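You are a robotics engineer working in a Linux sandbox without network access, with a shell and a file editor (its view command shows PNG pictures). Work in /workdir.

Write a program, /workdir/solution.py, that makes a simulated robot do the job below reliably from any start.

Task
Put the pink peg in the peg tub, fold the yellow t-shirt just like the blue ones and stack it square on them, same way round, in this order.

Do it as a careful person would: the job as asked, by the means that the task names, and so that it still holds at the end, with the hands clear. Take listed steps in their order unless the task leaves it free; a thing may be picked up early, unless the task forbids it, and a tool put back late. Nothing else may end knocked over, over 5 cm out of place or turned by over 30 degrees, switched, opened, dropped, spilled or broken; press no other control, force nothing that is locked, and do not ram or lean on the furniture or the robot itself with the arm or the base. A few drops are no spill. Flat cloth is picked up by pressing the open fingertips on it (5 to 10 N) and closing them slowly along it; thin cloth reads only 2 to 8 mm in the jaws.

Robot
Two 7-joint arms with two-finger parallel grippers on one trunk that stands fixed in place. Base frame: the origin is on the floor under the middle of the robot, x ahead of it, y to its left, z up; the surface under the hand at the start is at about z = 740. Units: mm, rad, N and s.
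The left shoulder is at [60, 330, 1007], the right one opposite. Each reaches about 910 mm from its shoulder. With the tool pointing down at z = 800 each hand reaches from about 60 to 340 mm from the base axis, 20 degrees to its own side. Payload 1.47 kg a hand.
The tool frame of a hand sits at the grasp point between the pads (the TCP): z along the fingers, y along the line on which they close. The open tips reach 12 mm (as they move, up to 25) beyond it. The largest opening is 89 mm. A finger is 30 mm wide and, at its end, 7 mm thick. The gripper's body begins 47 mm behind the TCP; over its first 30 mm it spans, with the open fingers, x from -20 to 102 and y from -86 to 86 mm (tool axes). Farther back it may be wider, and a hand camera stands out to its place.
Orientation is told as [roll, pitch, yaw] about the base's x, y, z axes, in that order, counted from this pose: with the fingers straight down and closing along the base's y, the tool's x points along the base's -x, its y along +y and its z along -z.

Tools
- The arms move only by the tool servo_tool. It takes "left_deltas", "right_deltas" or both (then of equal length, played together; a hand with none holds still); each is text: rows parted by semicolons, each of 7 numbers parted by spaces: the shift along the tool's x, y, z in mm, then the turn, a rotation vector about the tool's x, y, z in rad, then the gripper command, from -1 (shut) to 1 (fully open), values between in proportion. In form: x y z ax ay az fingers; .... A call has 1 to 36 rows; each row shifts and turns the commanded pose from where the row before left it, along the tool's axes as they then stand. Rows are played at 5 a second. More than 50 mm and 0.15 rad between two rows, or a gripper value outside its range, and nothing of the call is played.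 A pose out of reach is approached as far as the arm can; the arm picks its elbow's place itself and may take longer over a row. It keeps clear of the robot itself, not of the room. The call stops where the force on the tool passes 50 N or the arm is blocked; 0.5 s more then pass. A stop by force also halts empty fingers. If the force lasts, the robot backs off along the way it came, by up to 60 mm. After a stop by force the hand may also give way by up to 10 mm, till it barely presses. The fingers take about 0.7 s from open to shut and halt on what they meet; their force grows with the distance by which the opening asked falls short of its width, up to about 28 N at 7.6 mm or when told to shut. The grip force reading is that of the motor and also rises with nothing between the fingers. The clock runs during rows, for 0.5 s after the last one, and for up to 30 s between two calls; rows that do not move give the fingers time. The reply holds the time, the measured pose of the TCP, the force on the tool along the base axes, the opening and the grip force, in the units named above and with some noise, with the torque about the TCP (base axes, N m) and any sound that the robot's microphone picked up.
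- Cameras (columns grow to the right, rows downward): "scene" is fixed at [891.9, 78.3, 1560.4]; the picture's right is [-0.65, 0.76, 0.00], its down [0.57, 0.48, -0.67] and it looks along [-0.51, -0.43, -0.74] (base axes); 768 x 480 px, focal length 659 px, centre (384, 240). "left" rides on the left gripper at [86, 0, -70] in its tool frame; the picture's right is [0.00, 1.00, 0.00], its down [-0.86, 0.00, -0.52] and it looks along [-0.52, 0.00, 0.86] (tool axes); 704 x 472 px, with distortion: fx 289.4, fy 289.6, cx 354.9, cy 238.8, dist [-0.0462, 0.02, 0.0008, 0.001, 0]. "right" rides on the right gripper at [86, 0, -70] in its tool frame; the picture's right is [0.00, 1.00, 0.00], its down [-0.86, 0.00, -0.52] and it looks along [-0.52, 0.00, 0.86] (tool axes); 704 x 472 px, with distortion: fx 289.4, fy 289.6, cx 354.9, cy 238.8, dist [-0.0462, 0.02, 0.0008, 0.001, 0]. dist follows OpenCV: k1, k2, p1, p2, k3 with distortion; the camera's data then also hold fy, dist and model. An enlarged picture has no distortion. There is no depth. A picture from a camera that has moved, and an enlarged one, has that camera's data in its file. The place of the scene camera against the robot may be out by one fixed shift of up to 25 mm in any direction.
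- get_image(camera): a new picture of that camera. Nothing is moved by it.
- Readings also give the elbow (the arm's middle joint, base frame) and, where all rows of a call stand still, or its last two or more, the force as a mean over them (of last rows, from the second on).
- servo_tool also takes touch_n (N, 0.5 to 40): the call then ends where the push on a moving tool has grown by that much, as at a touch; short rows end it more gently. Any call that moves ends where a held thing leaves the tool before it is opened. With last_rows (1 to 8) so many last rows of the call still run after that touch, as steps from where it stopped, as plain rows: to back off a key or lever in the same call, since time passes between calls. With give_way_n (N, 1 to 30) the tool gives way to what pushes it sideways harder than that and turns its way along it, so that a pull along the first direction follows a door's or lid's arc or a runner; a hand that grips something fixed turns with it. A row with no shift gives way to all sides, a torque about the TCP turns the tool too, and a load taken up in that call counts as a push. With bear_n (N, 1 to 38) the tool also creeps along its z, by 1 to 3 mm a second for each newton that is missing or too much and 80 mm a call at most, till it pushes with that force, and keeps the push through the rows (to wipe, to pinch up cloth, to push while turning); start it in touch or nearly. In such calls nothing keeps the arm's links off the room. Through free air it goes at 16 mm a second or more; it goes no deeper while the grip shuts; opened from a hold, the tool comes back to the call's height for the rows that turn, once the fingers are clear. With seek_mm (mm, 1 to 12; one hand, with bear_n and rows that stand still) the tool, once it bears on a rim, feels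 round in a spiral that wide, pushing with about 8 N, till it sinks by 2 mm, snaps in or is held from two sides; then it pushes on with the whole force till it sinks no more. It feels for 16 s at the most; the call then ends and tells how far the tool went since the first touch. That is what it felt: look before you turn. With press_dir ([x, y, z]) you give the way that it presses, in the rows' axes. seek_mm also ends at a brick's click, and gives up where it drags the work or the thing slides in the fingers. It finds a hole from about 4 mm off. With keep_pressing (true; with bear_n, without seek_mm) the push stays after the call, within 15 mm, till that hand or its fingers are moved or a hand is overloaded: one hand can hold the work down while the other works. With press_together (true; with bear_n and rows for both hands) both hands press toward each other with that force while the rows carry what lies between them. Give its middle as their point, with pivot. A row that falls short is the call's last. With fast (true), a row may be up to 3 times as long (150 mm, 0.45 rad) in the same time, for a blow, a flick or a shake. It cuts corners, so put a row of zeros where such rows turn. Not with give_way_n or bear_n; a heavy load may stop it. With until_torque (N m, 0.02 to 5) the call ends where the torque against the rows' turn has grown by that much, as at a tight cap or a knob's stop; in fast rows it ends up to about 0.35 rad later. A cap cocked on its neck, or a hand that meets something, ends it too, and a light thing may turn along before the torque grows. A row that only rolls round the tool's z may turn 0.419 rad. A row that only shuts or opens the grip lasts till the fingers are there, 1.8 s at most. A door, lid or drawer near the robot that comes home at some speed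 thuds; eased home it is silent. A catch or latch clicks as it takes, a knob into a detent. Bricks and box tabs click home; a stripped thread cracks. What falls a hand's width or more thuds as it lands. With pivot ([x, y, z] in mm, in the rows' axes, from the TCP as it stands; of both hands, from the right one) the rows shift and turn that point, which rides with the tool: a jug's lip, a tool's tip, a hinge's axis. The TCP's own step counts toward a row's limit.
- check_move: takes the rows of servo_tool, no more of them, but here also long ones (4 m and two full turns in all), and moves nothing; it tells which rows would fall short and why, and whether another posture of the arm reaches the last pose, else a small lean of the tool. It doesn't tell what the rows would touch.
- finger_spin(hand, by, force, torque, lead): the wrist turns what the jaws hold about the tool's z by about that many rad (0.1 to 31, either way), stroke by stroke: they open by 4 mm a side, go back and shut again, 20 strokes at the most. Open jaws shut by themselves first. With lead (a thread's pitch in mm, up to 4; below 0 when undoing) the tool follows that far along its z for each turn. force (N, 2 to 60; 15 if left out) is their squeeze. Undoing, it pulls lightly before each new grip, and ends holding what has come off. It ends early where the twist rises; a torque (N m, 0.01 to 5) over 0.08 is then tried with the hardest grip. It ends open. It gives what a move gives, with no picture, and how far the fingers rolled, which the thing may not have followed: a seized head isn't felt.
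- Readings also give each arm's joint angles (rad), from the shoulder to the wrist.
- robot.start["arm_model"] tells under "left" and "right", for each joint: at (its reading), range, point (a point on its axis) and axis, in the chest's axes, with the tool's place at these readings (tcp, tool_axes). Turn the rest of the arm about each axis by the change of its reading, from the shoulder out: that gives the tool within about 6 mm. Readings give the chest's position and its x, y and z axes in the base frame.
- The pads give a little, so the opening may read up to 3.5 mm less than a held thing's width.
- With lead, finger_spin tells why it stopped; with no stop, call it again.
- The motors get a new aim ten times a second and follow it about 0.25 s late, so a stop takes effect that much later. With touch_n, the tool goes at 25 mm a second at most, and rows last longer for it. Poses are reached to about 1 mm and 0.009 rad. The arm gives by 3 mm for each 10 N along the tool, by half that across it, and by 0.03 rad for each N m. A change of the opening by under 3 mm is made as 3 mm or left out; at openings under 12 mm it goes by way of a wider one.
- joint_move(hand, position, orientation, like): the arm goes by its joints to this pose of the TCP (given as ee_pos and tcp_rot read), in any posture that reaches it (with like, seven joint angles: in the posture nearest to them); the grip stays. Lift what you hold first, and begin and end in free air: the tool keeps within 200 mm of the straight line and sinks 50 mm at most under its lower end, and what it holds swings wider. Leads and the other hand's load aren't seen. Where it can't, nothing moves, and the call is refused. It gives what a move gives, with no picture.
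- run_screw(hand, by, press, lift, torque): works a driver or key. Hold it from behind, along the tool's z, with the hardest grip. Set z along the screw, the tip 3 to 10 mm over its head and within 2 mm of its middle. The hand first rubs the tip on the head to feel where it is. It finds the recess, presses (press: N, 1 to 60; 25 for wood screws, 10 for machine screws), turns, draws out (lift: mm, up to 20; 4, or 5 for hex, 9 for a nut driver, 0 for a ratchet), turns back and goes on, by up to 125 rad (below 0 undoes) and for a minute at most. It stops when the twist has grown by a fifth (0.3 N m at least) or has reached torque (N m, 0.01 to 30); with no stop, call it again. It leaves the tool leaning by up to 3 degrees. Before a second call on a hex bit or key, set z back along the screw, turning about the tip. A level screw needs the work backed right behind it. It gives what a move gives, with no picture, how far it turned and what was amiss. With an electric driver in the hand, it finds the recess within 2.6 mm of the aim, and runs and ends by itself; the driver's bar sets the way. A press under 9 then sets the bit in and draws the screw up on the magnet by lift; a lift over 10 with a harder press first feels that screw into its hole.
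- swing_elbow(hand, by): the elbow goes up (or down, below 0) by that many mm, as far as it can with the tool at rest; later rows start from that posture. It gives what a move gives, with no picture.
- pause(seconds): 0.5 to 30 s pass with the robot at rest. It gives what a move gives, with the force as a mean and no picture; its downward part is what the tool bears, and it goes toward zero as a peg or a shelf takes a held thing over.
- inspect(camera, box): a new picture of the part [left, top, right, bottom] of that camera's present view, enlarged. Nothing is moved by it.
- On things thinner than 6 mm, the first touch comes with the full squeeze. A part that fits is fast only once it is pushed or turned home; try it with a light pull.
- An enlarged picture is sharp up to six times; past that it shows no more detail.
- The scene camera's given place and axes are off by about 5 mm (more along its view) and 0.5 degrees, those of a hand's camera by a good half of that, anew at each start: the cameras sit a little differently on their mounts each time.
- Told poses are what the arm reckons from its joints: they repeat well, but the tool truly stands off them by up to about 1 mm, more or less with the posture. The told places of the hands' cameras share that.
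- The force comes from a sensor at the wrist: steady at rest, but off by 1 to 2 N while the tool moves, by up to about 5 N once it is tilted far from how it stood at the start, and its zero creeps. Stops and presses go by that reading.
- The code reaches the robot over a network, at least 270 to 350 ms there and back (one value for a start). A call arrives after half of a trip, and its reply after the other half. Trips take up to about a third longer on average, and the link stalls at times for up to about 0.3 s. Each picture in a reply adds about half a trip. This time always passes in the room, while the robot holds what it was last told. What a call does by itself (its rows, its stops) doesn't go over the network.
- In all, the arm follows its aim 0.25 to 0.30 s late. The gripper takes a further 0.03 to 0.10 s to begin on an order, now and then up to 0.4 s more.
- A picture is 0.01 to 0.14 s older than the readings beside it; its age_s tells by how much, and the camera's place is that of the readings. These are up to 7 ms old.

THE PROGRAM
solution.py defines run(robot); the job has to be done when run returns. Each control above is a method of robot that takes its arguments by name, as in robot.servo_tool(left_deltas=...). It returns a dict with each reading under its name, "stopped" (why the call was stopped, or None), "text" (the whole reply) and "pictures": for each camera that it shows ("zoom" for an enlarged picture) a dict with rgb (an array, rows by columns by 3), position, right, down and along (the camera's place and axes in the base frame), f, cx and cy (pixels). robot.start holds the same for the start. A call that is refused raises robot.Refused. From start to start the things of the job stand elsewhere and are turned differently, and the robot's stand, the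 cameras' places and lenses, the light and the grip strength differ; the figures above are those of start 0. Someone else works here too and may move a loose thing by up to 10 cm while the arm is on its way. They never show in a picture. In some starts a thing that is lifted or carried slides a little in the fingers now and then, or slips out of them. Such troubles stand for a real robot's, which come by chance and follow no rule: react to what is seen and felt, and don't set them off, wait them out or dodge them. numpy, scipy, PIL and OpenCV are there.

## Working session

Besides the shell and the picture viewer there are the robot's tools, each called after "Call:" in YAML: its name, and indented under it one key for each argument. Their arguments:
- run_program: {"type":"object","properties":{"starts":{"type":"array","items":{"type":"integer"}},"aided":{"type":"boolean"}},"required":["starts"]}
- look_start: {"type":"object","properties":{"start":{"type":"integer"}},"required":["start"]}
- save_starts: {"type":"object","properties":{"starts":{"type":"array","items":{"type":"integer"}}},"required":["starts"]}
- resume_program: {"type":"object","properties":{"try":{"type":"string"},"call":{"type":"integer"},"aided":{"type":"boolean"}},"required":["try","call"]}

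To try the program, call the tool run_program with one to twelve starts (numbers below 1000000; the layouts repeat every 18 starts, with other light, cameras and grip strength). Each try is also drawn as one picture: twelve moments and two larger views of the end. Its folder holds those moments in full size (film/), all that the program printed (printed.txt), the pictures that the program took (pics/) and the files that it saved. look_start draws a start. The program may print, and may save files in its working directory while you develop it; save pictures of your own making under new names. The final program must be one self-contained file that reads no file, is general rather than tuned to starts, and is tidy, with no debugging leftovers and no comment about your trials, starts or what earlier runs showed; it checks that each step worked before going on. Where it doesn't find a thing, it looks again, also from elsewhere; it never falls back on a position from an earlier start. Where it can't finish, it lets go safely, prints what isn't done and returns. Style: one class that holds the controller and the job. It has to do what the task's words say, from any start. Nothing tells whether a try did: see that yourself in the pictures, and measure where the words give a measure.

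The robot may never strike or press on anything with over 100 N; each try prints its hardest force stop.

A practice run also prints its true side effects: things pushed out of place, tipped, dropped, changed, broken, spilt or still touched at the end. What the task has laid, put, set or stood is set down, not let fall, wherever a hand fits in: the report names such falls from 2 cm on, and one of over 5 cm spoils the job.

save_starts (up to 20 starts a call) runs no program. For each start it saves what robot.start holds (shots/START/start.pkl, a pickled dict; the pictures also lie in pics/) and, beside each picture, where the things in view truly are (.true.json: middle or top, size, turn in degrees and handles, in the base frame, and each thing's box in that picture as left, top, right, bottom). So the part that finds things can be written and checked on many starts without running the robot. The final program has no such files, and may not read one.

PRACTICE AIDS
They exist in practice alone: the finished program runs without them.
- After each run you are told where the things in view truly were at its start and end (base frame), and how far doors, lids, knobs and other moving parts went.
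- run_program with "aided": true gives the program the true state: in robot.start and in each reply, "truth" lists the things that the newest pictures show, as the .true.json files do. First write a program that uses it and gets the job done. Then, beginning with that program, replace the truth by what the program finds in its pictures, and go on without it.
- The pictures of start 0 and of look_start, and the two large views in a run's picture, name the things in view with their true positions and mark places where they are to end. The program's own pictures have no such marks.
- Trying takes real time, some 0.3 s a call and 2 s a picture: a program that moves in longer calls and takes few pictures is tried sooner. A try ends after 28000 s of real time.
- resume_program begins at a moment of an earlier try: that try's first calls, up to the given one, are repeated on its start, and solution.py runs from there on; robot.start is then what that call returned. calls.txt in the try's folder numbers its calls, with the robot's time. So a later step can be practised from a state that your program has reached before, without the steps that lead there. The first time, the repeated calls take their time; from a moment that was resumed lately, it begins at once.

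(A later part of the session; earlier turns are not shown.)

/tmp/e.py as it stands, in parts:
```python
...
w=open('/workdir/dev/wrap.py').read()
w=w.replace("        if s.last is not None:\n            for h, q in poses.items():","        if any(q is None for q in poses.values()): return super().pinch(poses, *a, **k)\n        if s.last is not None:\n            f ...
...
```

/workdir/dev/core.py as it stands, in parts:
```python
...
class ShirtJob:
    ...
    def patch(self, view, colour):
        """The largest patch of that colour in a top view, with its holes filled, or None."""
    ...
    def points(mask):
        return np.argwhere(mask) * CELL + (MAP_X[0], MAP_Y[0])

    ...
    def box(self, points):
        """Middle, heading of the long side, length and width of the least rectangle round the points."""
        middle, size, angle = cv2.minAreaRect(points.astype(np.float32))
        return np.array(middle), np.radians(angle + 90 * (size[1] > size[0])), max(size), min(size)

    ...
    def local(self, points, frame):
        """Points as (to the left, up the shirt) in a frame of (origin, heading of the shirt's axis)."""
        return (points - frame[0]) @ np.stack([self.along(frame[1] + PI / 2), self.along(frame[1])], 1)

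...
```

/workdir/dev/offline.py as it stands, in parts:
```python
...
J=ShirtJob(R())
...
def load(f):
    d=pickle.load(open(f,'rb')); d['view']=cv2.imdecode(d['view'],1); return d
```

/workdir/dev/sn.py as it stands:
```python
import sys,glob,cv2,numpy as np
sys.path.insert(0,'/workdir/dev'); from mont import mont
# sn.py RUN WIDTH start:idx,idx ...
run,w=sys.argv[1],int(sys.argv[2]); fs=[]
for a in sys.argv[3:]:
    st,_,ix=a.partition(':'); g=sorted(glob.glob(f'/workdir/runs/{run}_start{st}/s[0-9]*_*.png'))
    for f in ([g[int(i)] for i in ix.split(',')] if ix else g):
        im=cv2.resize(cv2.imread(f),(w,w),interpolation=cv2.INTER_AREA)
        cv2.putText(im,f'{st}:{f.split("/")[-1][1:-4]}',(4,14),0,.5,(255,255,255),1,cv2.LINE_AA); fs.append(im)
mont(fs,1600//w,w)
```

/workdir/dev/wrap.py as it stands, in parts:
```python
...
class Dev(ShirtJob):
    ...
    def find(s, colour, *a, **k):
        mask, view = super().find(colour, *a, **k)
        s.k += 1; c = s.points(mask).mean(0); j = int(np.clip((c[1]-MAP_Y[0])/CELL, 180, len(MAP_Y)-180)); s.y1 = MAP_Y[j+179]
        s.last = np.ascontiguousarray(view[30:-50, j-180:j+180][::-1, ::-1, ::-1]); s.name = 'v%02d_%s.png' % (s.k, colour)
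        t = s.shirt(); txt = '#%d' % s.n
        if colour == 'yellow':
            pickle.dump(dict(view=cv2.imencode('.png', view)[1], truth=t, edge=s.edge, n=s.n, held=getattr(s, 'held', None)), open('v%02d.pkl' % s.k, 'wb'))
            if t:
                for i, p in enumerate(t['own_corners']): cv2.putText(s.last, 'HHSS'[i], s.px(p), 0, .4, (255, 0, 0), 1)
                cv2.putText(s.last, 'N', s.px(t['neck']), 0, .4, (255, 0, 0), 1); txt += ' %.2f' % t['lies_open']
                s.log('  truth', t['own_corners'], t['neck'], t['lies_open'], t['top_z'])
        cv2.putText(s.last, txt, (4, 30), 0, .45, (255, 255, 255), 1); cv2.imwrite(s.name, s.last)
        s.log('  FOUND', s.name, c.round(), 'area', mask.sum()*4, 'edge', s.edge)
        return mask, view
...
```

View /tmp/m.png

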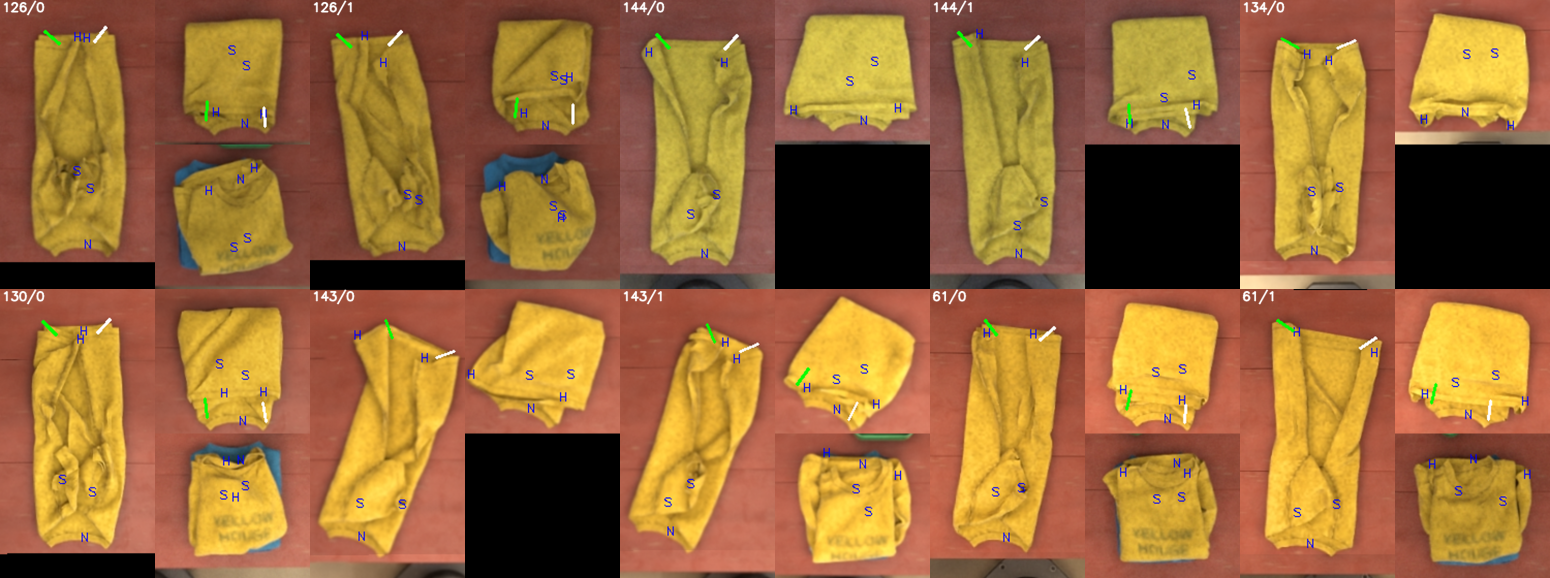

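```bash
cd /workdir; grep -A22 -m1 "HELD" runs/027_start126/log.txt | cut -c1-250; echo; grep -B8 -A22 -m1 "HELD" runs/027_start144/log.txt | cut -c1-330; grep -h PILE runs/027_start126/log.txt runs/027_start144/log.txt; python3 - <<'E'
import pickle
for s in (0,):
    d=pickle.load(open(f'/workdir/shots/{s}/start.pkl','rb'))
    import pprint; pprint.pprint(d['arm_model']['left'],width=200,compact=True)
E
cat shots/0/pics/*scene*.true.json | head -80
```

```text
  HELD 8.343306581188727 [[-55.0, 182.0], [71.0, 187.0]] [7.2, 8.4] [753, 749]
#159 servo 1747/375 [443  48 825] f[ 0.1 -0.1 -0.3] w6.4 j[ 1.6  0.1 -1.  -2.1] [433 -60 821] f[ 0.   0.4 -0.1] w7.2 j[-0.9 -0.2  1.6  1.8] 
  LIES left 0.0
  LIES right 0.0
#162 servo 1791/379 [ 514   48 1005] f[ 0.  -0.1 -0.3] w6.4 j[ 1.5  0.1 -1.2 -1.5] [ 507  -67 1005] f[0.3 0.7 0.1] w7.2 j[-1.5 -0.2  1.8  1.8] 
#164 servo 1856/386 [ 350 -510 1004] f[ 0.  -0.2 -0.5] w6.4 j[ 1.5  1.1 -0.7 -0.9] [ 355 -625 1003] f[-0.5  0.4 -0.1] w7.2 j[-2.2  1.   2.   1.3] 
#165 servo 1886/388 [ 421 -492  902] f[ 0.3 -1.8 -0.2] w6.4 j[ 1.4  1.3 -0.6 -1.1] [ 433 -617  901] f[-0.2  2.   0. ] w7.2 j[-2.   1.   1.7  1.4] 
#166 servo 1904/389 [ 421 -492  902] f[-0.1  0.2  0. ] w30.4 j[ 1.4  1.3 -0.6 -1.1] [ 433 -617  901] f[0.  0.3 0.1] w7.2 j[-2.   1.   1.7  1.4] 
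#167 servo 1937/392 [ 537 -417  802] f[0.1 0.2 0.2] w30.4 j[ 1.2  1.4 -0.5 -1.5] [ 548 -617  800] f[-1.7  0.   3.7] w7.6 j[-1.5  1.2  1.4  1.4] 
#169 servo 2006/396 [ 538 -316  917] f[0.3 0.5 0.2] w44.4 j[ 1.3  0.8 -0.5 -1.8] [ 583 -636  967] f[ 0.1 -0.2 -0.1] w43.2 j[-1.3  1.   1.4  1.3] 
#170 joint 2012/399 [510 463 990] f[0.3 0.3 0.1] w44.4 j[-0.1 -0.  -0.2 -0.3] [ 584 -635  967] f[ 0.   0.  -0.1] w43.2 j[-1.3  1.   1.4  1.3] 
#171 servo 2023/402 [510 462 990] f[ 0.2  0.3 -0.2] w44.4 j[-0.1 -0.  -0.2 -0.3] [ 487 -504  803] f[-0.3  0.   0.2] w43.6 j[-1.7  1.   1.5  1.7] 
#172 servo 2058/406 [511 461 990] f[ 0.3  0.  -0.4] w44.4 j[-0.1 -0.  -0.2 -0.3] [ 575 -518  971] f[0.  0.3 0. ] w43.2 j[-1.4  0.9  1.6  1.6] 
#173 joint 2063/410 [511 461 990] f[ 0.2  0.1 -0.3] w44.4 j[-0.1 -0.  -0.2 -0.3] [ 431 -551 1204] f[ 0.2  0.  -0.2] w43.2 j[-0.6 -0.3 -0.  -0.6] 
#174 servo 2065/412 [511 461 990] f[ 0.1  0.2 -0.1] w44.4 j[-0.1 -0.  -0.2 -0.3] [ 432 -551 1204] f[ 0.1  0.  -0.3] w88.8 j[-0.6 -0.3 -0.  -0.6] 
  truth [[526.0, -516.0, 790.0], [570.0, -605.0, 796.0], [434.0, -593.0, 795.0], [415.0, -566.0, 809.0]] [547.0, -579.0, 793.0] 0.26 841.0
  FOUND v21_yellow.png [ 482. -572.] area 39116 edge 348.0
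  FAULTS [19.11 20.64 -5.48  0.14] fill 0.89
RESULT {'name': 'yellow t-shirt', 'centre': [456.0, -570.0, 799.0], 'corners': [[410.0, -676.0, 788.0], [586.0, -623.0, 790.0], [537.0, -456.0, 786.0], [373.0, -505.0, 806.0]], 'top_z': 841.0, 'own_corners': [[526.0, -516.0, 790.0], [570.0, -605.0, 7
  TROUBLE the shirt is on the pile, but it is not of the size of the others and its edges are off and it is not square
#177 joint 2070/414 [511 462 990] f[ 0.2  0.  -0.2] w44.4 j[-0.1 -0.  -0.2 -0.3] [ 428 -572 1205] f[0.3 0.2 0.6] w88.8 j[-0.6 -0.2 -0.  -0.7] 
  truth [[526.0, -516.0, 790.0], [570.0, -605.0, 796.0], [434.0, -593.0, 795.0], [415.0, -566.0, 809.0]] [547.0, -579.0, 793.0] 0.26 841.0
  FOUND v22_yellow.png [ 481. -572.] area 47028 edge 334.0

  truth [[378.0, 59.0, 752.0], [413.0, -70.0, 749.0], [428.0, -8.0, 755.0], [472.0, -63.0, 757.0]] [375.0, -10.0, 742.0] 0.28 775.0
  FOUND v28_yellow.png [482. -13.] area 42420 edge 336.0
  PACKAGE [591.  -7.] -3.06 225.82006082586565 198.99164163141387
  PINCH {'left': [403.45, 49.94, 755.0, 1.66, 0.34, -0.42], 'right': [394.87, -63.21, 754.0, 1.76, 0.29, 0.17]}
#245 joint 2949/623 [510 462 990] f[-0.3  0.2  0.1] w88.8 j[ 0.  -0.  -0.3 -0.3] [ 510 -462  990] f[-0.4 -0.3 -0.1] w88.8 j[-0.3 -0.   0.  -0.3] 
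#246 servo 2956/628 [403  49 785] f[-0.3 -0.3  0.9] w60.0 j[ 2.6 -0.3 -1.9 -1.4] [395 -63 785] f[-0.5 -0.5 -0.4] w60.0 j[-1.1 -0.1  1.9  1.9] 
#247 servo 2969/630 [404  50 753] f[-0.5  0.4  2.6] w60.0 j[ 2.8 -0.4 -2.1 -1.5] [394 -63 752] f[-0.5 -0.5 -0.4] w60.0 j[-1.8 -0.2  2.6  1.6] ['stopped in row 7 (left hand): touch']
#248 servo 3087/639 [407  48 752] f[-0.3  0.9  7.8] w7.2 j[ 2.8 -0.5 -2.1 -1.5] [399 -62 748] f[-0.9 -1.1  6.7] w7.2 j[-1.8 -0.2  2.7  1.6] 
  HELD -19.553904277626888 [[-83.0, 182.0], [43.0, 200.0]] [7.2, 7.2] [752, 748]
#249 servo 3119/642 [455  53 825] f[-0.4  0.2  0.8] w6.0 j[ 2.4 -0.2 -1.8 -1.5] [448 -57 820] f[-0.8 -0.2 -0.7] w6.0 j[-1.3 -0.1  1.9  1.9] 
  LIES left 0.0
  LIES right 0.0
#252 servo 3170/646 [ 524   62 1003] f[ 0.4 -0.4  0.6] w6.0 j[ 2.2 -0.1 -1.8 -1.3] [ 536  -54 1015] f[-0.6  0.3 -0.8] w6.0 j[-1.8 -0.4  2.1  1.6] 
#254 servo 3214/650 [ 417 -270 1004] f[ 0.1 -4.5  1. ] w6.0 j[ 3.1 -1.  -1.6  0. ] [ 420 -403 1015] f[-0.4  4.9 -1.1] w6.0 j[-2.1  0.7  2.2  1.6] ['left hand out of reach, approached as far as the arm can: row 13 (row 13: joint 1 at its end (1 is at the shoulder); short by 21.0 mm and 0.017 rad)']
  TROUBLE a move fell short (no way there)
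#255 servo 3228/651 [ 424 -269 1004] f[ 0.9 -4.9  0.6] w6.0 j[ 3.1 -1.1 -1.6  0.1] [ 435 -403 1015] f[-0.8  5.4 -1.2] w6.0 j[-2.1  0.7  2.1  1.6] ['left hand out of reach, approached as far as the arm can: row 2 (row 2: joint 1 at its end (1 is at the shoulder); short by 10.0 mm and 0.0 rad)']
#256 servo 3257/654 [ 426 -270 1006] f[0.2 0.8 1. ] w36.0 j[ 3.1 -1.1 -1.6  0.1] [ 436 -404 1030] f[-0.4 -0.2 -0.7] w36.0 j[-2.1  0.7  2.1  1.6] ['left hand out of reach, approached as far as the arm can: row 2 (row 2: joint 1 at its end (1 is at the shoulder); short by 13.0 mm and 0.017 rad)']
#257 joint 3271/660 [510 462 991] f[-0.6  0.5  0.2] w36.0 j[-0.2 -0.  -0.1 -0.3] [ 436 -405 1030] f[-0.5 -0.4 -0.5] w36.0 j[-2.1  0.7  2.1  1.6] 
#258 joint 3275/663 [510 462 991] f[-0.4 -0.1  0.1] w36.0 j[-0.2 -0.  -0.1 -0.3] [ 509 -463  990] f[-0.2 -0.4 -0.4] w36.0 j[-0.4 -0.   0.2 -0.3] 
PILE (array([ 374.0226539 , -556.52076177]), np.float64(0.04345089215016129)) (226.0473175048828, 184.86883544921875)
PILE (array([ 373.01950185, -555.97875008]), np.float64(0.04079368572183162)) (225.3225860595703, 185.0296173095703)
PILE (array([ 373.1577143, -555.7850878]), np.float64(0.041642580802862206)) (225.22125244140625, 184.50656127929688)
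PILE (array([ 373.0586296 , -550.93637656]), np.float64(0.04079368572183162)) (225.24102783203125, 183.6022186279297)
PILE (array([ 372.88066554, -550.57629969]), np.float64(0.04079368572183162)) (225.40415954589844, 183.846923828125)
{'at': [0.81053, 0.11624, 0.07662, 1.61164, -0.00925, 1.41424, -2.25427],
 'axis': [[0.0, 0.0, -1.0], [0.7246, 0.6891, 0.0], [-0.0799, 0.084, -0.9933], [0.7749, 0.632, -0.0089], [-0.6232, 0.7664, 0.156], [0.7759, 0.6309, 0.0003], [-0.0002, -0.0003, 1.0]],
 'point': [[60.0, 330.0, 0.0], [60.0, 330.0, 0.0], [83.4, 305.4, 291.0], [116.3, 264.9, 285.0], [337.9, -6.5, 308.1], [337.9, -6.5, 308.1], [385.9, -65.4, 211.1]],
 'range': [[-3.05433, 3.05433], [-2.02458, 2.05949], [-3.05433, 3.05433], [-0.05236, 3.15905], [-3.05433, 3.05433], [-1.65806, 3.10669], [-3.05433, 3.05433]],
 'slides': [False, False, False, False, False, False, False],
 'tcp': [385.9, -65.4, 61.3],
 'tool_axes': [[-1.0, 0.0009, -0.0002], [0.0009, 1.0, 0.0003], [0.0002, 0.0003, -1.0]]}
{"time_s": 0.0, "things": [{"name": "pink peg", "centre": [682.0, -441.0, 748.0], "size": [74.0, 18.0, 16.0], "yaw": 118.0, "tilt": 0, "foot_top_z": [740.0, 756.0], "box": [177, 342, 231, 364]}, {"name": "tee peg tub", "top": [665.0, -595.0, 744.0], "size": [119.0, 84.0], "yaw": -90.0}, {"name": "yellow t-shirt", "centre": [528.0, -135.0, 774.0], "corners": [[477.0, -231.0, 749.0], [613.0, -196.0, 742.0], [498.0, -11.0, 745.0], [437.0, -75.0, 753.0]], "top_z": 860.0, "own_corners": [[465.0, -108.0, 742.0], [516.0, -130.0, 741.0], [518.0, -232.0, 741.0], [505.0, -36.0, 745.0]], "lies_open": 0.21, "neck": [610.0, -175.0, 742.0], "box": [361, 342, 537, 475]}, {"name": "folded blue t-shirt", "centre": [484.0, -549.0, 771.0], "size": [189.0, 229.0, 21.0], "yaw": -88.0, "tilt": 0, "foot_top_z": [761.0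, 782.0], "box": [176, 172, 336, 292]}, {"name": "folded blue t-shirt", "centre": [482.0, -545.0, 750.0], "size": [189.0, 229.0, 21.0], "yaw": -91.0, "tilt": 0, "foot_top_z": [738.0, 762.0], "box": [190, 217, 342, 299]}, {"name": "peg tub", "centre": [665.0, -595.0, 757.0], "size": [125.0, 90.0, 35.0], "yaw": -90.0, "tilt": 0, "foot_top_z": [740.0, 775.0], "box": [100, 247, 193, 328]}]}
```

```bash
cd /workdir; python3 dev/sn.py 027 266 126 144; cat dev/mock.py dev/dbg.py dev/offline.py
```

```text
import sys; sys.path.insert(0,'/workdir/dev')
from offline import *
import traceback
PILES={0:(484,-549),1:(483,-333),3:(482,-207),4:(483,-433),5:(533,-183),6:(533,-83),7:(542,-285),8:(583,-283),10:(561,-300),11:(483,-133),15:(531,23),16:(482,-33)}
EDGE={5:375,6:375,7:375,15:375,8:425}
class M(ShirtJob):
    gap=27; nip=29; stroke=35; hold=(-63,63); iron=1
    def lies_at(s,*a): return False
    def __init__(s,lay):
        super().__init__(R()); s.at={h:ShirtJob.pose(s,h) for h in HANDS}; s.edge=EDGE.get(lay,325)+8; s.out=[]
        c=np.array(PILES[lay],float); s.pile=(c-(111,0),0.02)
        s.seen['blue']=s.points(s.poly(s.pile,[(-91,0),(91,0),(91,222),(-91,222)]))
        s.seen['green']=s.points(s.poly(s.pile,[(-122,252),(-2,252),(-2,336),(-122,336)]))
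    def poly(s,fr,pts):
        m=np.zeros((len(MAP_X),len(MAP_Y)),np.uint8)
        q=np.array([(s.world(fr,*p)-(MAP_X[0],MAP_Y[0]))/CELL for p in pts])[:,::-1].round().astype(np.int32)
        return cv2.fillPoly(m,[q],1)
    def pose(s,h): return s.at[h].copy()
    def log(s,*a): pass
    def snap(s,*a): pass
    def shirt(s): pass
    def check_hold(s,h): pass
    now={'left_grip_width':5,'right_grip_width':5}
    def let_go(s,hands,w=0,stroke=(0,0)):
        ShirtJob.let_go(s,hands,w,stroke)
        if len(hands)==1 and w==44: s.out.append('solo %s'%s.at[hands[0]][:3].round())
    def swing(s,h,p): s.at[h]=s.within_reach(h,p)
    def move(s,*steps,**k):
        for st in steps:
            for h in HANDS:
                if h in st:
                    p=s.at[h]=s.within_reach(h,st[h]); s.worst[h]=max(s.worst[h],s.tilt(p) if p[2]<860 else 0)
                    s.low=max(s.low,(s.lifted_clear(p,s.floor(p[:2]))-p)[2])
    def tell(s,name):
        s.out.append('%s %.2f/%.2f low%.0f'%(name,s.worst[LEFT],s.worst[RIGHT],s.low)); s.worst=dict.fromkeys(HANDS,0); s.low=0
    worst=None; low=0
    def glance(s,h,c,z):
        mid=(s.at[LEFT][:2]+s.at[RIGHT][:2])/2; s.seen[c]=s.points(s.poly((mid,s.head),[(-90,0),(90,0),(90,255),(-90,255)])); return 1
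    def find(s,c,*a,**k): return s.mask,None
    def find_pile(s): return s.pile,(222,182)
if __name__=='__main__':
  for lay in PILES:
    s=M(lay); s.worst=dict.fromkeys(HANDS,0)
    try:
        pl=s.shirt_place(); s.head=pl[1]; s.out.append('y%.0f th%.2f'%(pl[0][1],pl[1]))
        s.lay_away(290,{LEFT:0.1,RIGHT:PI-0.1}) if lay%2 else s.lay_away(290,{LEFT:PI-0.1,RIGHT:0.1}); s.tell('lay')
        fr=(s.world(pl,0,LENGTH),pl[1]+PI)
        half=[(156,0),(156,270),(200,250),(245,345),(155,405),(55,430),(50,442)]
        m=s.poly(fr,half+[(-u,v) for u,v in half[::-1]])
        for side in (1,-1):
            for xy,shift in s.flap(m,fr,side,(side*80,)*2,8):
                s.carry_over(xy,shift,fr[1]+PI/2)
        s.tell('sides')
        half=[(90,0),(90,418),(55,430),(50,442)]
        m=s.poly(fr,half+[(-u,v) for u,v in half[::-1]])
        s.mask=m; c=s.hem_corners(m,fr,13); s.out.append('d%.0f/%.0f'%(np.linalg.norm(c[1]-s.shoulder[LEFT][:2]),np.linalg.norm(c[0]-s.shoulder[RIGHT][:2])))
        try: hd=s.fold_half(m,fr); s.tell('half')
        except RuntimeError as e: hd=fr[1]; s.seen['yellow']=s.world(fr,0,320)[None]; s.out.append(str(e))
        s.mask=s.poly((s.seen['yellow'][0],hd),[(-92,-110),(92,-110),(92,110),(-92,110)])
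        s.stack(hd); s.tell('stack')
    except Exception as e: s.out.append('FAIL '+traceback.format_exc().split('\n')[-2]+' in '+traceback.extract_tb(e.__traceback__)[1].name)
    print(lay,' | '.join(s.out))
import sys,re; sys.path.insert(0,'/workdir/dev')
from offline import *
def state(run,st,k):
    d=load(f'/workdir/runs/{run}_start{st}/v{k:02d}.pkl'); view=d['view']
    J.edge=d['edge']; mask=J.patch(view,'yellow')
    sd=pickle.load(open(f'/workdir/shots/{st%18}/start.pkl','rb')) if False else None
    J.seen={}
    for f in sorted(glob.glob(f'/workdir/runs/{run}_start{st}/v*.pkl')):
        v=load(f)['view']
        for c in ('blue','green'):
            m=J.patch(v,c)
            if m is not None and (c not in J.seen or m.sum()>len(J.seen[c])): J.seen[c]=J.points(m)
    for c in ('blue','green'): J.seen.setdefault(c,np.array([[500,-500.]]))
    return d,view,mask
if __name__=='__main__':
    for a in sys.argv[2:]:
        st,k=map(int,a.split(':')); d,view,mask=state(sys.argv[1],st,k)
        hem=J.find_hem(mask); fr=hem and J.lies_flat(mask,hem)
        print(a,'edge',J.edge,'hem',hem and (hem[0].round(),round(hem[1],2)),'flat',bool(fr),'truth',d['truth'] and d['truth']['own_corners'])
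        if hem:
            c=J.hem_corners(mask,hem); print('   ',np.round(c).tolist(),[round(J.clearance(x)) for x in c], J.hem_poses(mask,hem,None,False) is not None,[[J.pinch_pose(h,x,0) is not None for h in HANDS] for x in c])
import cv2,json,numpy as np,sys,pickle,glob
sys.path.insert(0,'/workdir/dev'); import core; from core import *
class R: start=pickle.load(open('/workdir/shots/0/start.pkl','rb'))
J=ShirtJob(R())
def pic(f):
    d=json.load(open(f.replace('.png','.json'))); d['rgb']=cv2.imread(f)[...,::-1].copy()
    d.setdefault('dist',[0]*5); d.setdefault('fy',d['f']); return d
def load(f):
    d=pickle.load(open(f,'rb')); d['view']=cv2.imdecode(d['view'],1); return d
```

View /tmp/m.png

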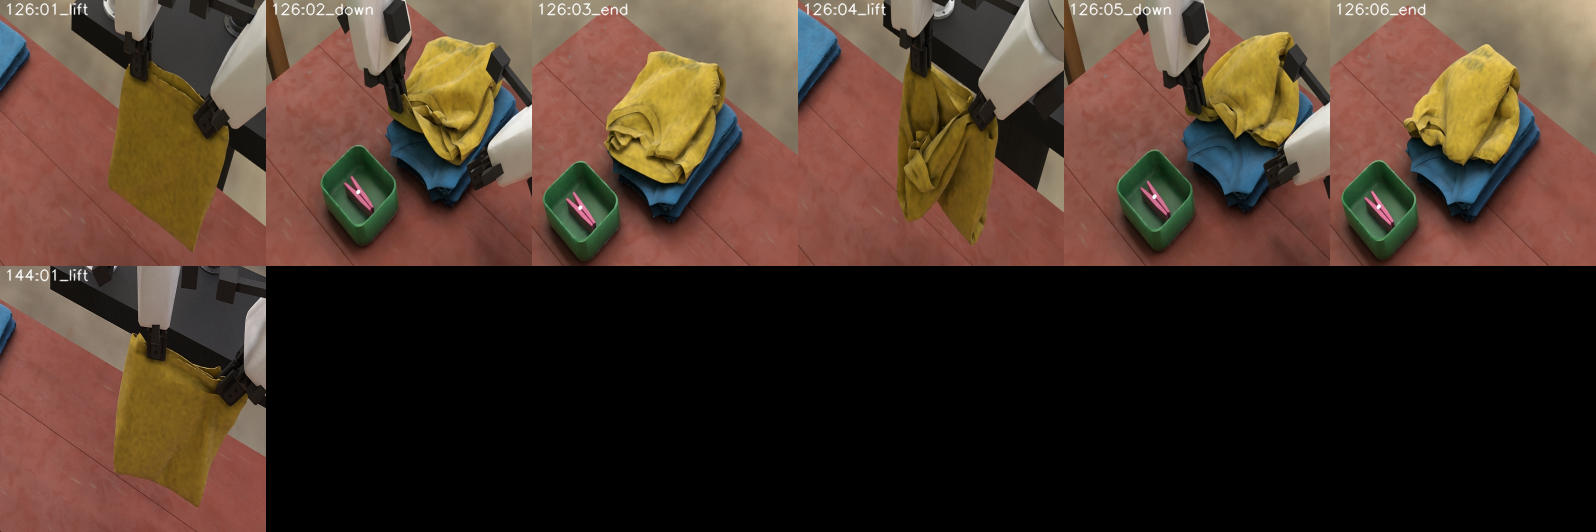

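```bash
cd /workdir; cat > dev/res.py <<'E'
import sys,re,glob; sys.path.insert(0,'/workdir/dev')
from offline import *
from numpy import array
# res.py RUN : measured results against the pile
for d in sorted(glob.glob(f'/workdir/runs/{sys.argv[1]}_start*/')):
    last=None; pile=None; E=None
    for l in open(d+'log.txt'):
        m=re.search(r'FOUND v(\d+)_yellow',l)
        if m: last=int(m.group(1))
        if l.startswith('PILE'):
            n=list(map(float,re.findall(r'-?\d+\.\d*',l))); pile=(np.array(n[:2]),n[2]); size=n[3:5]
        if 'PACKAGE' in l: E=l.split()[-2:]
        if l.startswith('RESULT'):
            v=load(d+'v%02d.pkl'%last); mask=J.patch(v['view'],'yellow'); u,w=J.local(J.points(mask),pile).T
            t=v['truth']; mid,h,L,W=J.box(J.points(mask))
            print(d.split('start')[1],'pile %.0f %.0f'%tuple(size),'pkg %.0f %.0f'%tuple(map(float,E)),'| u %.0f %.0f v %.0f %.0f'%(u.min(),u.max(),w.min(),w.max()),'ptp %.0f %.0f box %.0f %.0f fill %.2f'%(np.ptp(w),np.ptp(u),L,W,len(u)*4/L/W),
              t and (t['top_z'],J.local(np.array(t['corners'])[:,:2],pile).round().astype(int).tolist(),'neck',J.local(np.array(t['neck'][:2]),pile).round().tolist(),t['neck'][2]))
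E
python3 dev/res.py 027; python3 dev/res.py 026 2>&1 | tail -15; for s in runs/027*/ runs/026*/; do grep -B1 -A5 "HELD" $s/log.txt | grep servo | head -4 | sed -E 's/f\[[^]]*\]//g; s/w[0-9.]+//g' | awk -v s=$s '{$1=$2=$3=""; print substr(s,6,12), $0}' | cut -c1-130 | sed -n '1p;3p;4p'; done
```

```text
126/ pile 225 185 pkg 216 188 | u -134 92 v -2 221 ptp 223 226 box 213 207 fill 0.89 (841.0, [[-121, 32], [-76, 210], [93, 168], [51, 2]], 'neck', [-30.0, 173.0], 793.0)
126/ pile 225 185 pkg 214 185 | u -125 97 v -8 204 ptp 212 222 box 217 206 fill 0.79 (839.0, [[-107, 47], [-94, 191], [92, 142], [39, -2]], 'neck', [-19.0, 162.0], 783.0)
127/ pile 220 181 pkg 214 186 | u -91 90 v 6 213 ptp 207 181 box 206 181 fill 0.94 (825.0, [[-79, 15], [-77, 213], [88, 205], [90, 16]], 'neck', [6.0, 186.0], 797.0)
130/ pile 220 181 pkg 228 199 | u -95 96 v 0 204 ptp 204 191 box 200 191 fill 0.82 (836.0, [[-95, 40], [-56, 202], [83, 188], [83, 6]], 'neck', [-2.0, 176.0], 814.0)
131/ pile 222 181 pkg 227 198 | u -77 101 v 15 217 ptp 202 178 box 202 176 fill 0.92 (828.0, [[-58, 22], [-65, 206], [81, 210], [101, 23]], 'neck', [-24.0, 195.0], 803.0)
132/ pile 222 182 pkg 222 191 | u -101 106 v 0 218 ptp 218 207 box 218 198 fill 0.84 (842.0, [[-94, 36], [-94, 182], [93, 184], [67, -1]], 'neck', [-37.0, 169.0], 806.0)
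132/ pile 228 192 pkg 221 186 | u -110 82 v 20 224 ptp 204 192 box 204 192 fill 0.92 (824.0, [[-104, 17], [-80, 219], [74, 206], [79, 19]], 'neck', [4.0, 198.0], 801.0)
136/ pile 221 180 pkg 230 198 | u -117 77 v 10 208 ptp 198 193 box 199 191 fill 0.83 (833.0, [[-114, 22], [-86, 196], [56, 199], [67, 25]], 'neck', [-9.0, 177.0], 809.0)
136/ pile 220 181 pkg 223 196 | u -93 106 v 1 211 ptp 210 199 box 207 193 fill 0.93 (830.0, [[-82, 9], [-87, 191], [82, 210], [107, 17]], 'neck', [30.0, 194.0], 802.0)
139/ pile 221 181 pkg 213 190 | u -100 90 v -0 211 ptp 212 190 box 212 189 fill 0.94 (827.0, [[-92, 0], [-78, 205], [85, 191], [81, 15]], 'neck', [1.0, 160.0], 809.0)
141/ pile 221 180 pkg 223 191 | u -98 99 v 11 217 ptp 206 197 box 207 196 fill 0.92 (828.0, [[-96, 11], [-85, 206], [91, 203], [87, 19]], 'neck', [3.0, 189.0], 787.0)
143/ pile 219 177 pkg 216 201 | u -112 105 v -0 211 ptp 211 217 box 215 212 fill 0.87 (823.0, [[-75, 12], [-94, 200], [94, 210], [80, 4]], 'neck', [-12.0, 182.0], 794.0)
61/ pile 220 180 pkg 226 190 | u -110 107 v 7 214 ptp 207 217 box 217 207 fill 0.83 (824.0, [[-88, 8], [-94, 200], [98, 182], [79, 18]], 'neck', [-29.0, 189.0], 789.0)
61/ pile 220 180 pkg 221 215 | u -113 111 v 10 216 ptp 206 224 box 225 205 fill 0.85 (829.0, [[-87, 31], [-108, 191], [106, 210], [80, 19]], 'neck', [4.0, 202.0], 789.0)
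121/ pile 220 181 pkg 213 183 | u -95 86 v -10 207 ptp 217 182 box 216 180 fill 0.90 (828.0, [[-83, -4], [-76, 195], [72, 197], [93, 14]], 'neck', [-17.0, 168.0], 798.0)
123/ pile 220 180 pkg 218 203 | u -94 118 v -15 202 ptp 216 212 box 218 208 fill 0.84 (829.0, [[-85, -1], [-60, 203], [85, 188], [101, 7]], 'neck', [29.0, 156.0], 800.0)
124/ pile 223 181 pkg 214 191 | u -95 92 v -4 205 ptp 209 187 box 207 186 fill 0.95 (830.0, [[-95, 7], [-82, 212], [89, 193], [89, 10]], 'neck', [6.0, 183.0], 815.0)
137/ pile 222 181 pkg 232 204 | u -100 112 v -7 214 ptp 221 212 box 218 208 fill 0.89 (824.0, [[-71, 192], [84, 210], [107, 9], [-87, 8]], 'neck', [0.0, 198.0], 791.0)
90/ pile 226 185 pkg 236 198 | u -98 125 v 28 238 ptp 211 224 box 201 196 fill 0.84 (836.0, [[-87, 192], [104, 222], [118, 78], [-39, 19]], 'neck', [-29.0, 171.0], 815.0)
91/ pile 219 178 pkg 223 189 | u -96 108 v 8 224 ptp 216 205 box 213 187 fill 0.87 (826.0, [[-86, 200], [79, 221], [101, 42], [-70, 18]], 'neck', [-37.0, 205.0], 794.0)
93/ pile 224 182 pkg 222 181 | u -91 101 v 6 218 ptp 212 192 box 212 192 fill 0.88 (837.0, [[-91, 6], [-74, 208], [84, 188], [92, 22]], 'neck', [6.0, 186.0], 800.0)
94/ pile 220 180 pkg 216 196 | u -89 100 v -1 216 ptp 217 189 box 216 188 fill 0.91 (827.0, [[-84, 3], [-86, 194], [81, 209], [92, 23]], 'neck', [-5.0, 192.0], 797.0)
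95/ pile 223 182 pkg 229 194 | u -92 95 v 9 215 ptp 206 186 box 206 184 fill 0.89 (840.0, [[-85, 13], [-95, 192], [83, 193], [92, 25]], 'neck', [-6.0, 143.0], 825.0)
96/ pile 224 184 pkg 215 202 | u -117 98 v -8 220 ptp 228 216 box 215 205 fill 0.89 (839.0, [[-115, 37], [-63, 219], [97, 170], [68, -7]], 'neck', [18.0, 136.0], 806.0)
027_start126    [394 49 753] j[ 1.7 0.3 -0.9 -2.7] [385 -57 749] j[-1.5 -0.3 2.4 1.8]
027_start126    [ 514 48 1005] j[ 1.5 0.1 -1.2 -1.5] [ 507 -67 1005] j[-1.5 -0.2 1.8 1.8]
027_start126    [ 350 -510 1004] j[ 1.5 1.1 -0.7 -0.9] [ 355 -625 1003] j[-2.2 1. 2. 1.3]
027_start127    [372 89 752] j[ 2.4 -0.6 -1.8 -1.8] [356 -19 750] j[-1.2 -0.3 2.3 1.9]
027_start127    [485 91 998] j[ 1.3 -0.2 -1. -1.4] [ 481 -26 1008] j[-1.3 -0.2 1.8 1.8]
027_start127    [ 349 -275 997] j[ 1.6 0.4 -0.6 -0.8] [ 355 -391 1008] j[-0.8 -0.6 0.3 0.9]
027_start130    [418 47 752] j[ 1.6 0.3 -0.8 -2.6] [411 -62 746] j[-1.9 -0.2 2.7 1.6]
027_start130    [ 544 59 1011] j[ 1.3 0.2 -1.1 -1.5] [ 552 -56 1019] j[-1.9 -0.4 2.2 1.6]
027_start130    [ 344 -376 1010] j[ 1.5 0.8 -0.7 -0.7] [ 353 -493 1020] j[-2.4 0.9 2.2 1.5]
027_start131    [477 202 749] j[-0.1 0.2 0.5 1. ] [441 93 745] j[0.8 0.5 0. 3.1]
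027_start131    [ 595 184 1002] j[-0. 0.3 0.3 1.5] [ 572 64 1014] j[0.5 0.5 0.1 2.3]
027_start131    [ 402 -132 1001] j[0.5 0.3 0.5 2.5] [ 408 -253 1015] j[ 0.3 -0.4 -0.1 1.6]
027_start132    [498 301 747] j[-0.2 0.2 0.3 0.5] [446 193 749] j[ 1. 0.7 -0. 3.1]
027_start132    [604 276 989] j[-0. 0.3 0.1 1.2] [ 574 158 1015] j[0.7 0.7 0.1 2.3]
027_start132    [403 -26 989] j[ 0.3 -0. 0.4 2.2] [ 406 -148 1014] j[ 0.5 -0.4 -0.1 1.8]
027_start136    [412 123 750] j[ 1.4 0.2 -0.8 -2.8] [415 17 748] j[0.5 0.3 0.2 3.1]
027_start136    [ 550 126 1020] j[ 1.1 0.1 -1. -1.6] [ 548 11 1014] j[0.2 0.4 0.5 2.1]
027_start136    [ 419 -268 1018] j[ 1.5 0.5 -0.7 -0.7] [ 445 -383 1013] j[-0.3 -0.3 0.1 1. ]
027_start139    [383 71 752] j[ 2.6 -0.6 -1.8 -1.8] [388 -36 748] j[-1.6 -0.3 2.5 1.8]
027_start139    [ 501 76 1003] j[ 1.5 -0.1 -1.1 -1.4] [502 -40 993] j[-1.6 -0.3 2. 1.8]
027_start139    [ 354 -303 1003] j[ 1.6 0.5 -0.7 -0.8] [ 361 -419 994] j[-2.2 1. 2.2 1.8]
027_start141    [493 418 748] j[-0.3 0.2 0. 0.1] [440 314 748] j[ 1.2 1.1 -0.2 3.1]
027_start141    [ 606 375 1001] j[-0.1 0.3 -0.1 0.9] [ 561 262 1011] j[0.8 0.8 0. 2.3]
027_start141    [398 84 999] j[ 0.2 -0.3 0.3 2. ] [ 407 -39 1011] j[ 0.7 -0.2 -0. 2. ]
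027_start143    [463 367 746] j[-0.2 0.2 0.1 0. ] [398 272 749] j[ 1.6 1.1 -0.7 3. ]
027_start143    [563 308 994] j[-0.1 0.2 0.1 0.9] [ 500 204 1003] j[ 1.1 0.8 -0.6 2.7]
027_start143    [349 35 993] j[ 0.2 -0.3 0.5 2. ] [ 350 -86 1002] j[ 1.4 -0.5 -0.7 2.3]
027_start144    [407 48 752] j[ 2.8 -0.5 -2.1 -1.5] [399 -62 748] j[-1.8 -0.2 2.7 1.6]
027_start144    [ 524 62 1003] j[ 2.2 -0.1 -1.8 -1.3] [ 536 -54 1015] j[-1.8 -0.4 2.1 1.6]
027_start144    [ 417 -270 1004] j[ 3.1 -1. -1.6 0. ] [ 420 -403 1015] j[-2.1 0.7 2.2 1.6] ['left hand out of reach, approached as
027_start61/    [464 141 753] j[ 0.8 0.2 -0.5 -2.8] [441 38 748] j[ 0.8 0.4 -0.1 3.1]
027_start61/    [ 589 122 1013] j[ 0.7 0.3 -0.6 -1.8] [ 568 8 1011] j[0.4 0.4 0.1 2.2]
027_start61/    [ 406 -235 1012] j[ 1.3 0.3 -0.4 -0.8] [ 414 -351 1011] j[ 0.1 -0.4 -0.2 1.3]
026_start121    [421 92 751] j[ 1.2 0.2 -0.6 -2.6] [402 -18 749] j[-1.4 -0.4 2.3 2.2]
026_start121    [ 542 82 1005] j[ 1. 0.1 -0.7 -1.6] [ 524 -27 1002] j[-1.8 -0.4 2.2 1.9]
026_start123    [492 435 749] j[-0.2 0.2 -0. -0.3] [456 334 751] j[0.8 1.1 0.5 0.7] ['stops so far: 1, the hardest at 50 N']
026_start123    [586 391 984] j[-0. 0.2 -0.1 0.9] [550 289 986] j[ 0.5 1. 0.9 -0. ] ['stops so far: 1, the hardest at 50 N']
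026_start124    [419 353 748] j[ 1.5 -0.1 -1.5 0.7] [386 232 749] j[ 1.2 0.8 -0.1 3.1] ['the left wrist leant on something, up to 
026_start124    [530 321 996] j[ 0.7 -0.1 -0.6 1.2] [497 200 997] j[0.9 0.7 0. 2.3]
026_start137    [417 281 746] j[ 0.8 0.1 -0.7 1.6] [396 160 745] j[-1.3 -0.8 2.3 2.5]
026_start137    [ 549 264 1012] j[-0.4 0. 0.5 1.5] [ 527 143 1010] j[-2. -0.8 2.4 2.1]
026_start90/    [429 63 752] j[ 1.6 0.3 -0.9 -2.9] [408 -42 745] j[-1.2 -0.5 2.1 2.1]
026_start90/    [ 558 45 1016] j[ 1.2 0.4 -1.1 -1.7] [ 538 -61 1010] j[-1.7 -0.4 2. 1.8]
026_start91/    [406 93 754] j[ 0.8 0.1 -0.2 -2.7] [370 -15 746] j[-1.2 -0.4 2.2 2.3]
026_start91/    [ 524 67 1008] j[ 0.6 0.1 -0.3 -1.6] [ 489 -38 1000] j[-1.5 -0.3 1.9 2.1]
026_start93/    [408 212 747] j[-1.5 -0.2 1.8 2.1] [392 91 748] j[-1.2 -0.7 2.2 2.4]
026_start93/    [ 535 198 1006] j[0.1 0. 0.2 1.6] [ 517 76 1007] j[-1.9 -0.6 2.3 2.1]
026_start94/    [404 49 754] j[ 0.8 0.2 -0. -2.7] [397 -62 750] j[-1.3 -0.3 2.2 2. ] ['stops so far: 1, the hardest at 50 N']
026_start94/    [ 529 49 1011] j[ 0.6 0.1 -0.2 -1.4] [ 522 -63 1007] j[-1.6 -0.4 2. 1.8] ['stops so far: 1, the hardest at 50 N']
026_start95/    [481 192 752] j[ 0.1 0.2 0.1 -2.7] [451 85 748] j[0.7 0.6 0.2 3.1] ['stops so far: 1']
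026_start95/    [ 602 157 1012] j[ 0.1 0.3 0. -1.8] [ 573 49 1008] j[0.5 0.6 0.2 2.4] ['stops so far: 1']
026_start96/    [462 273 748] j[-0.2 0.2 0.5 1. ] [454 150 746] j[ 1. 0.7 -0.1 3.1]
026_start96/    [569 254 989] j[-0.1 0.1 0.3 1.5] [560 131 986] j[0.7 0.7 0. 2.3]
```

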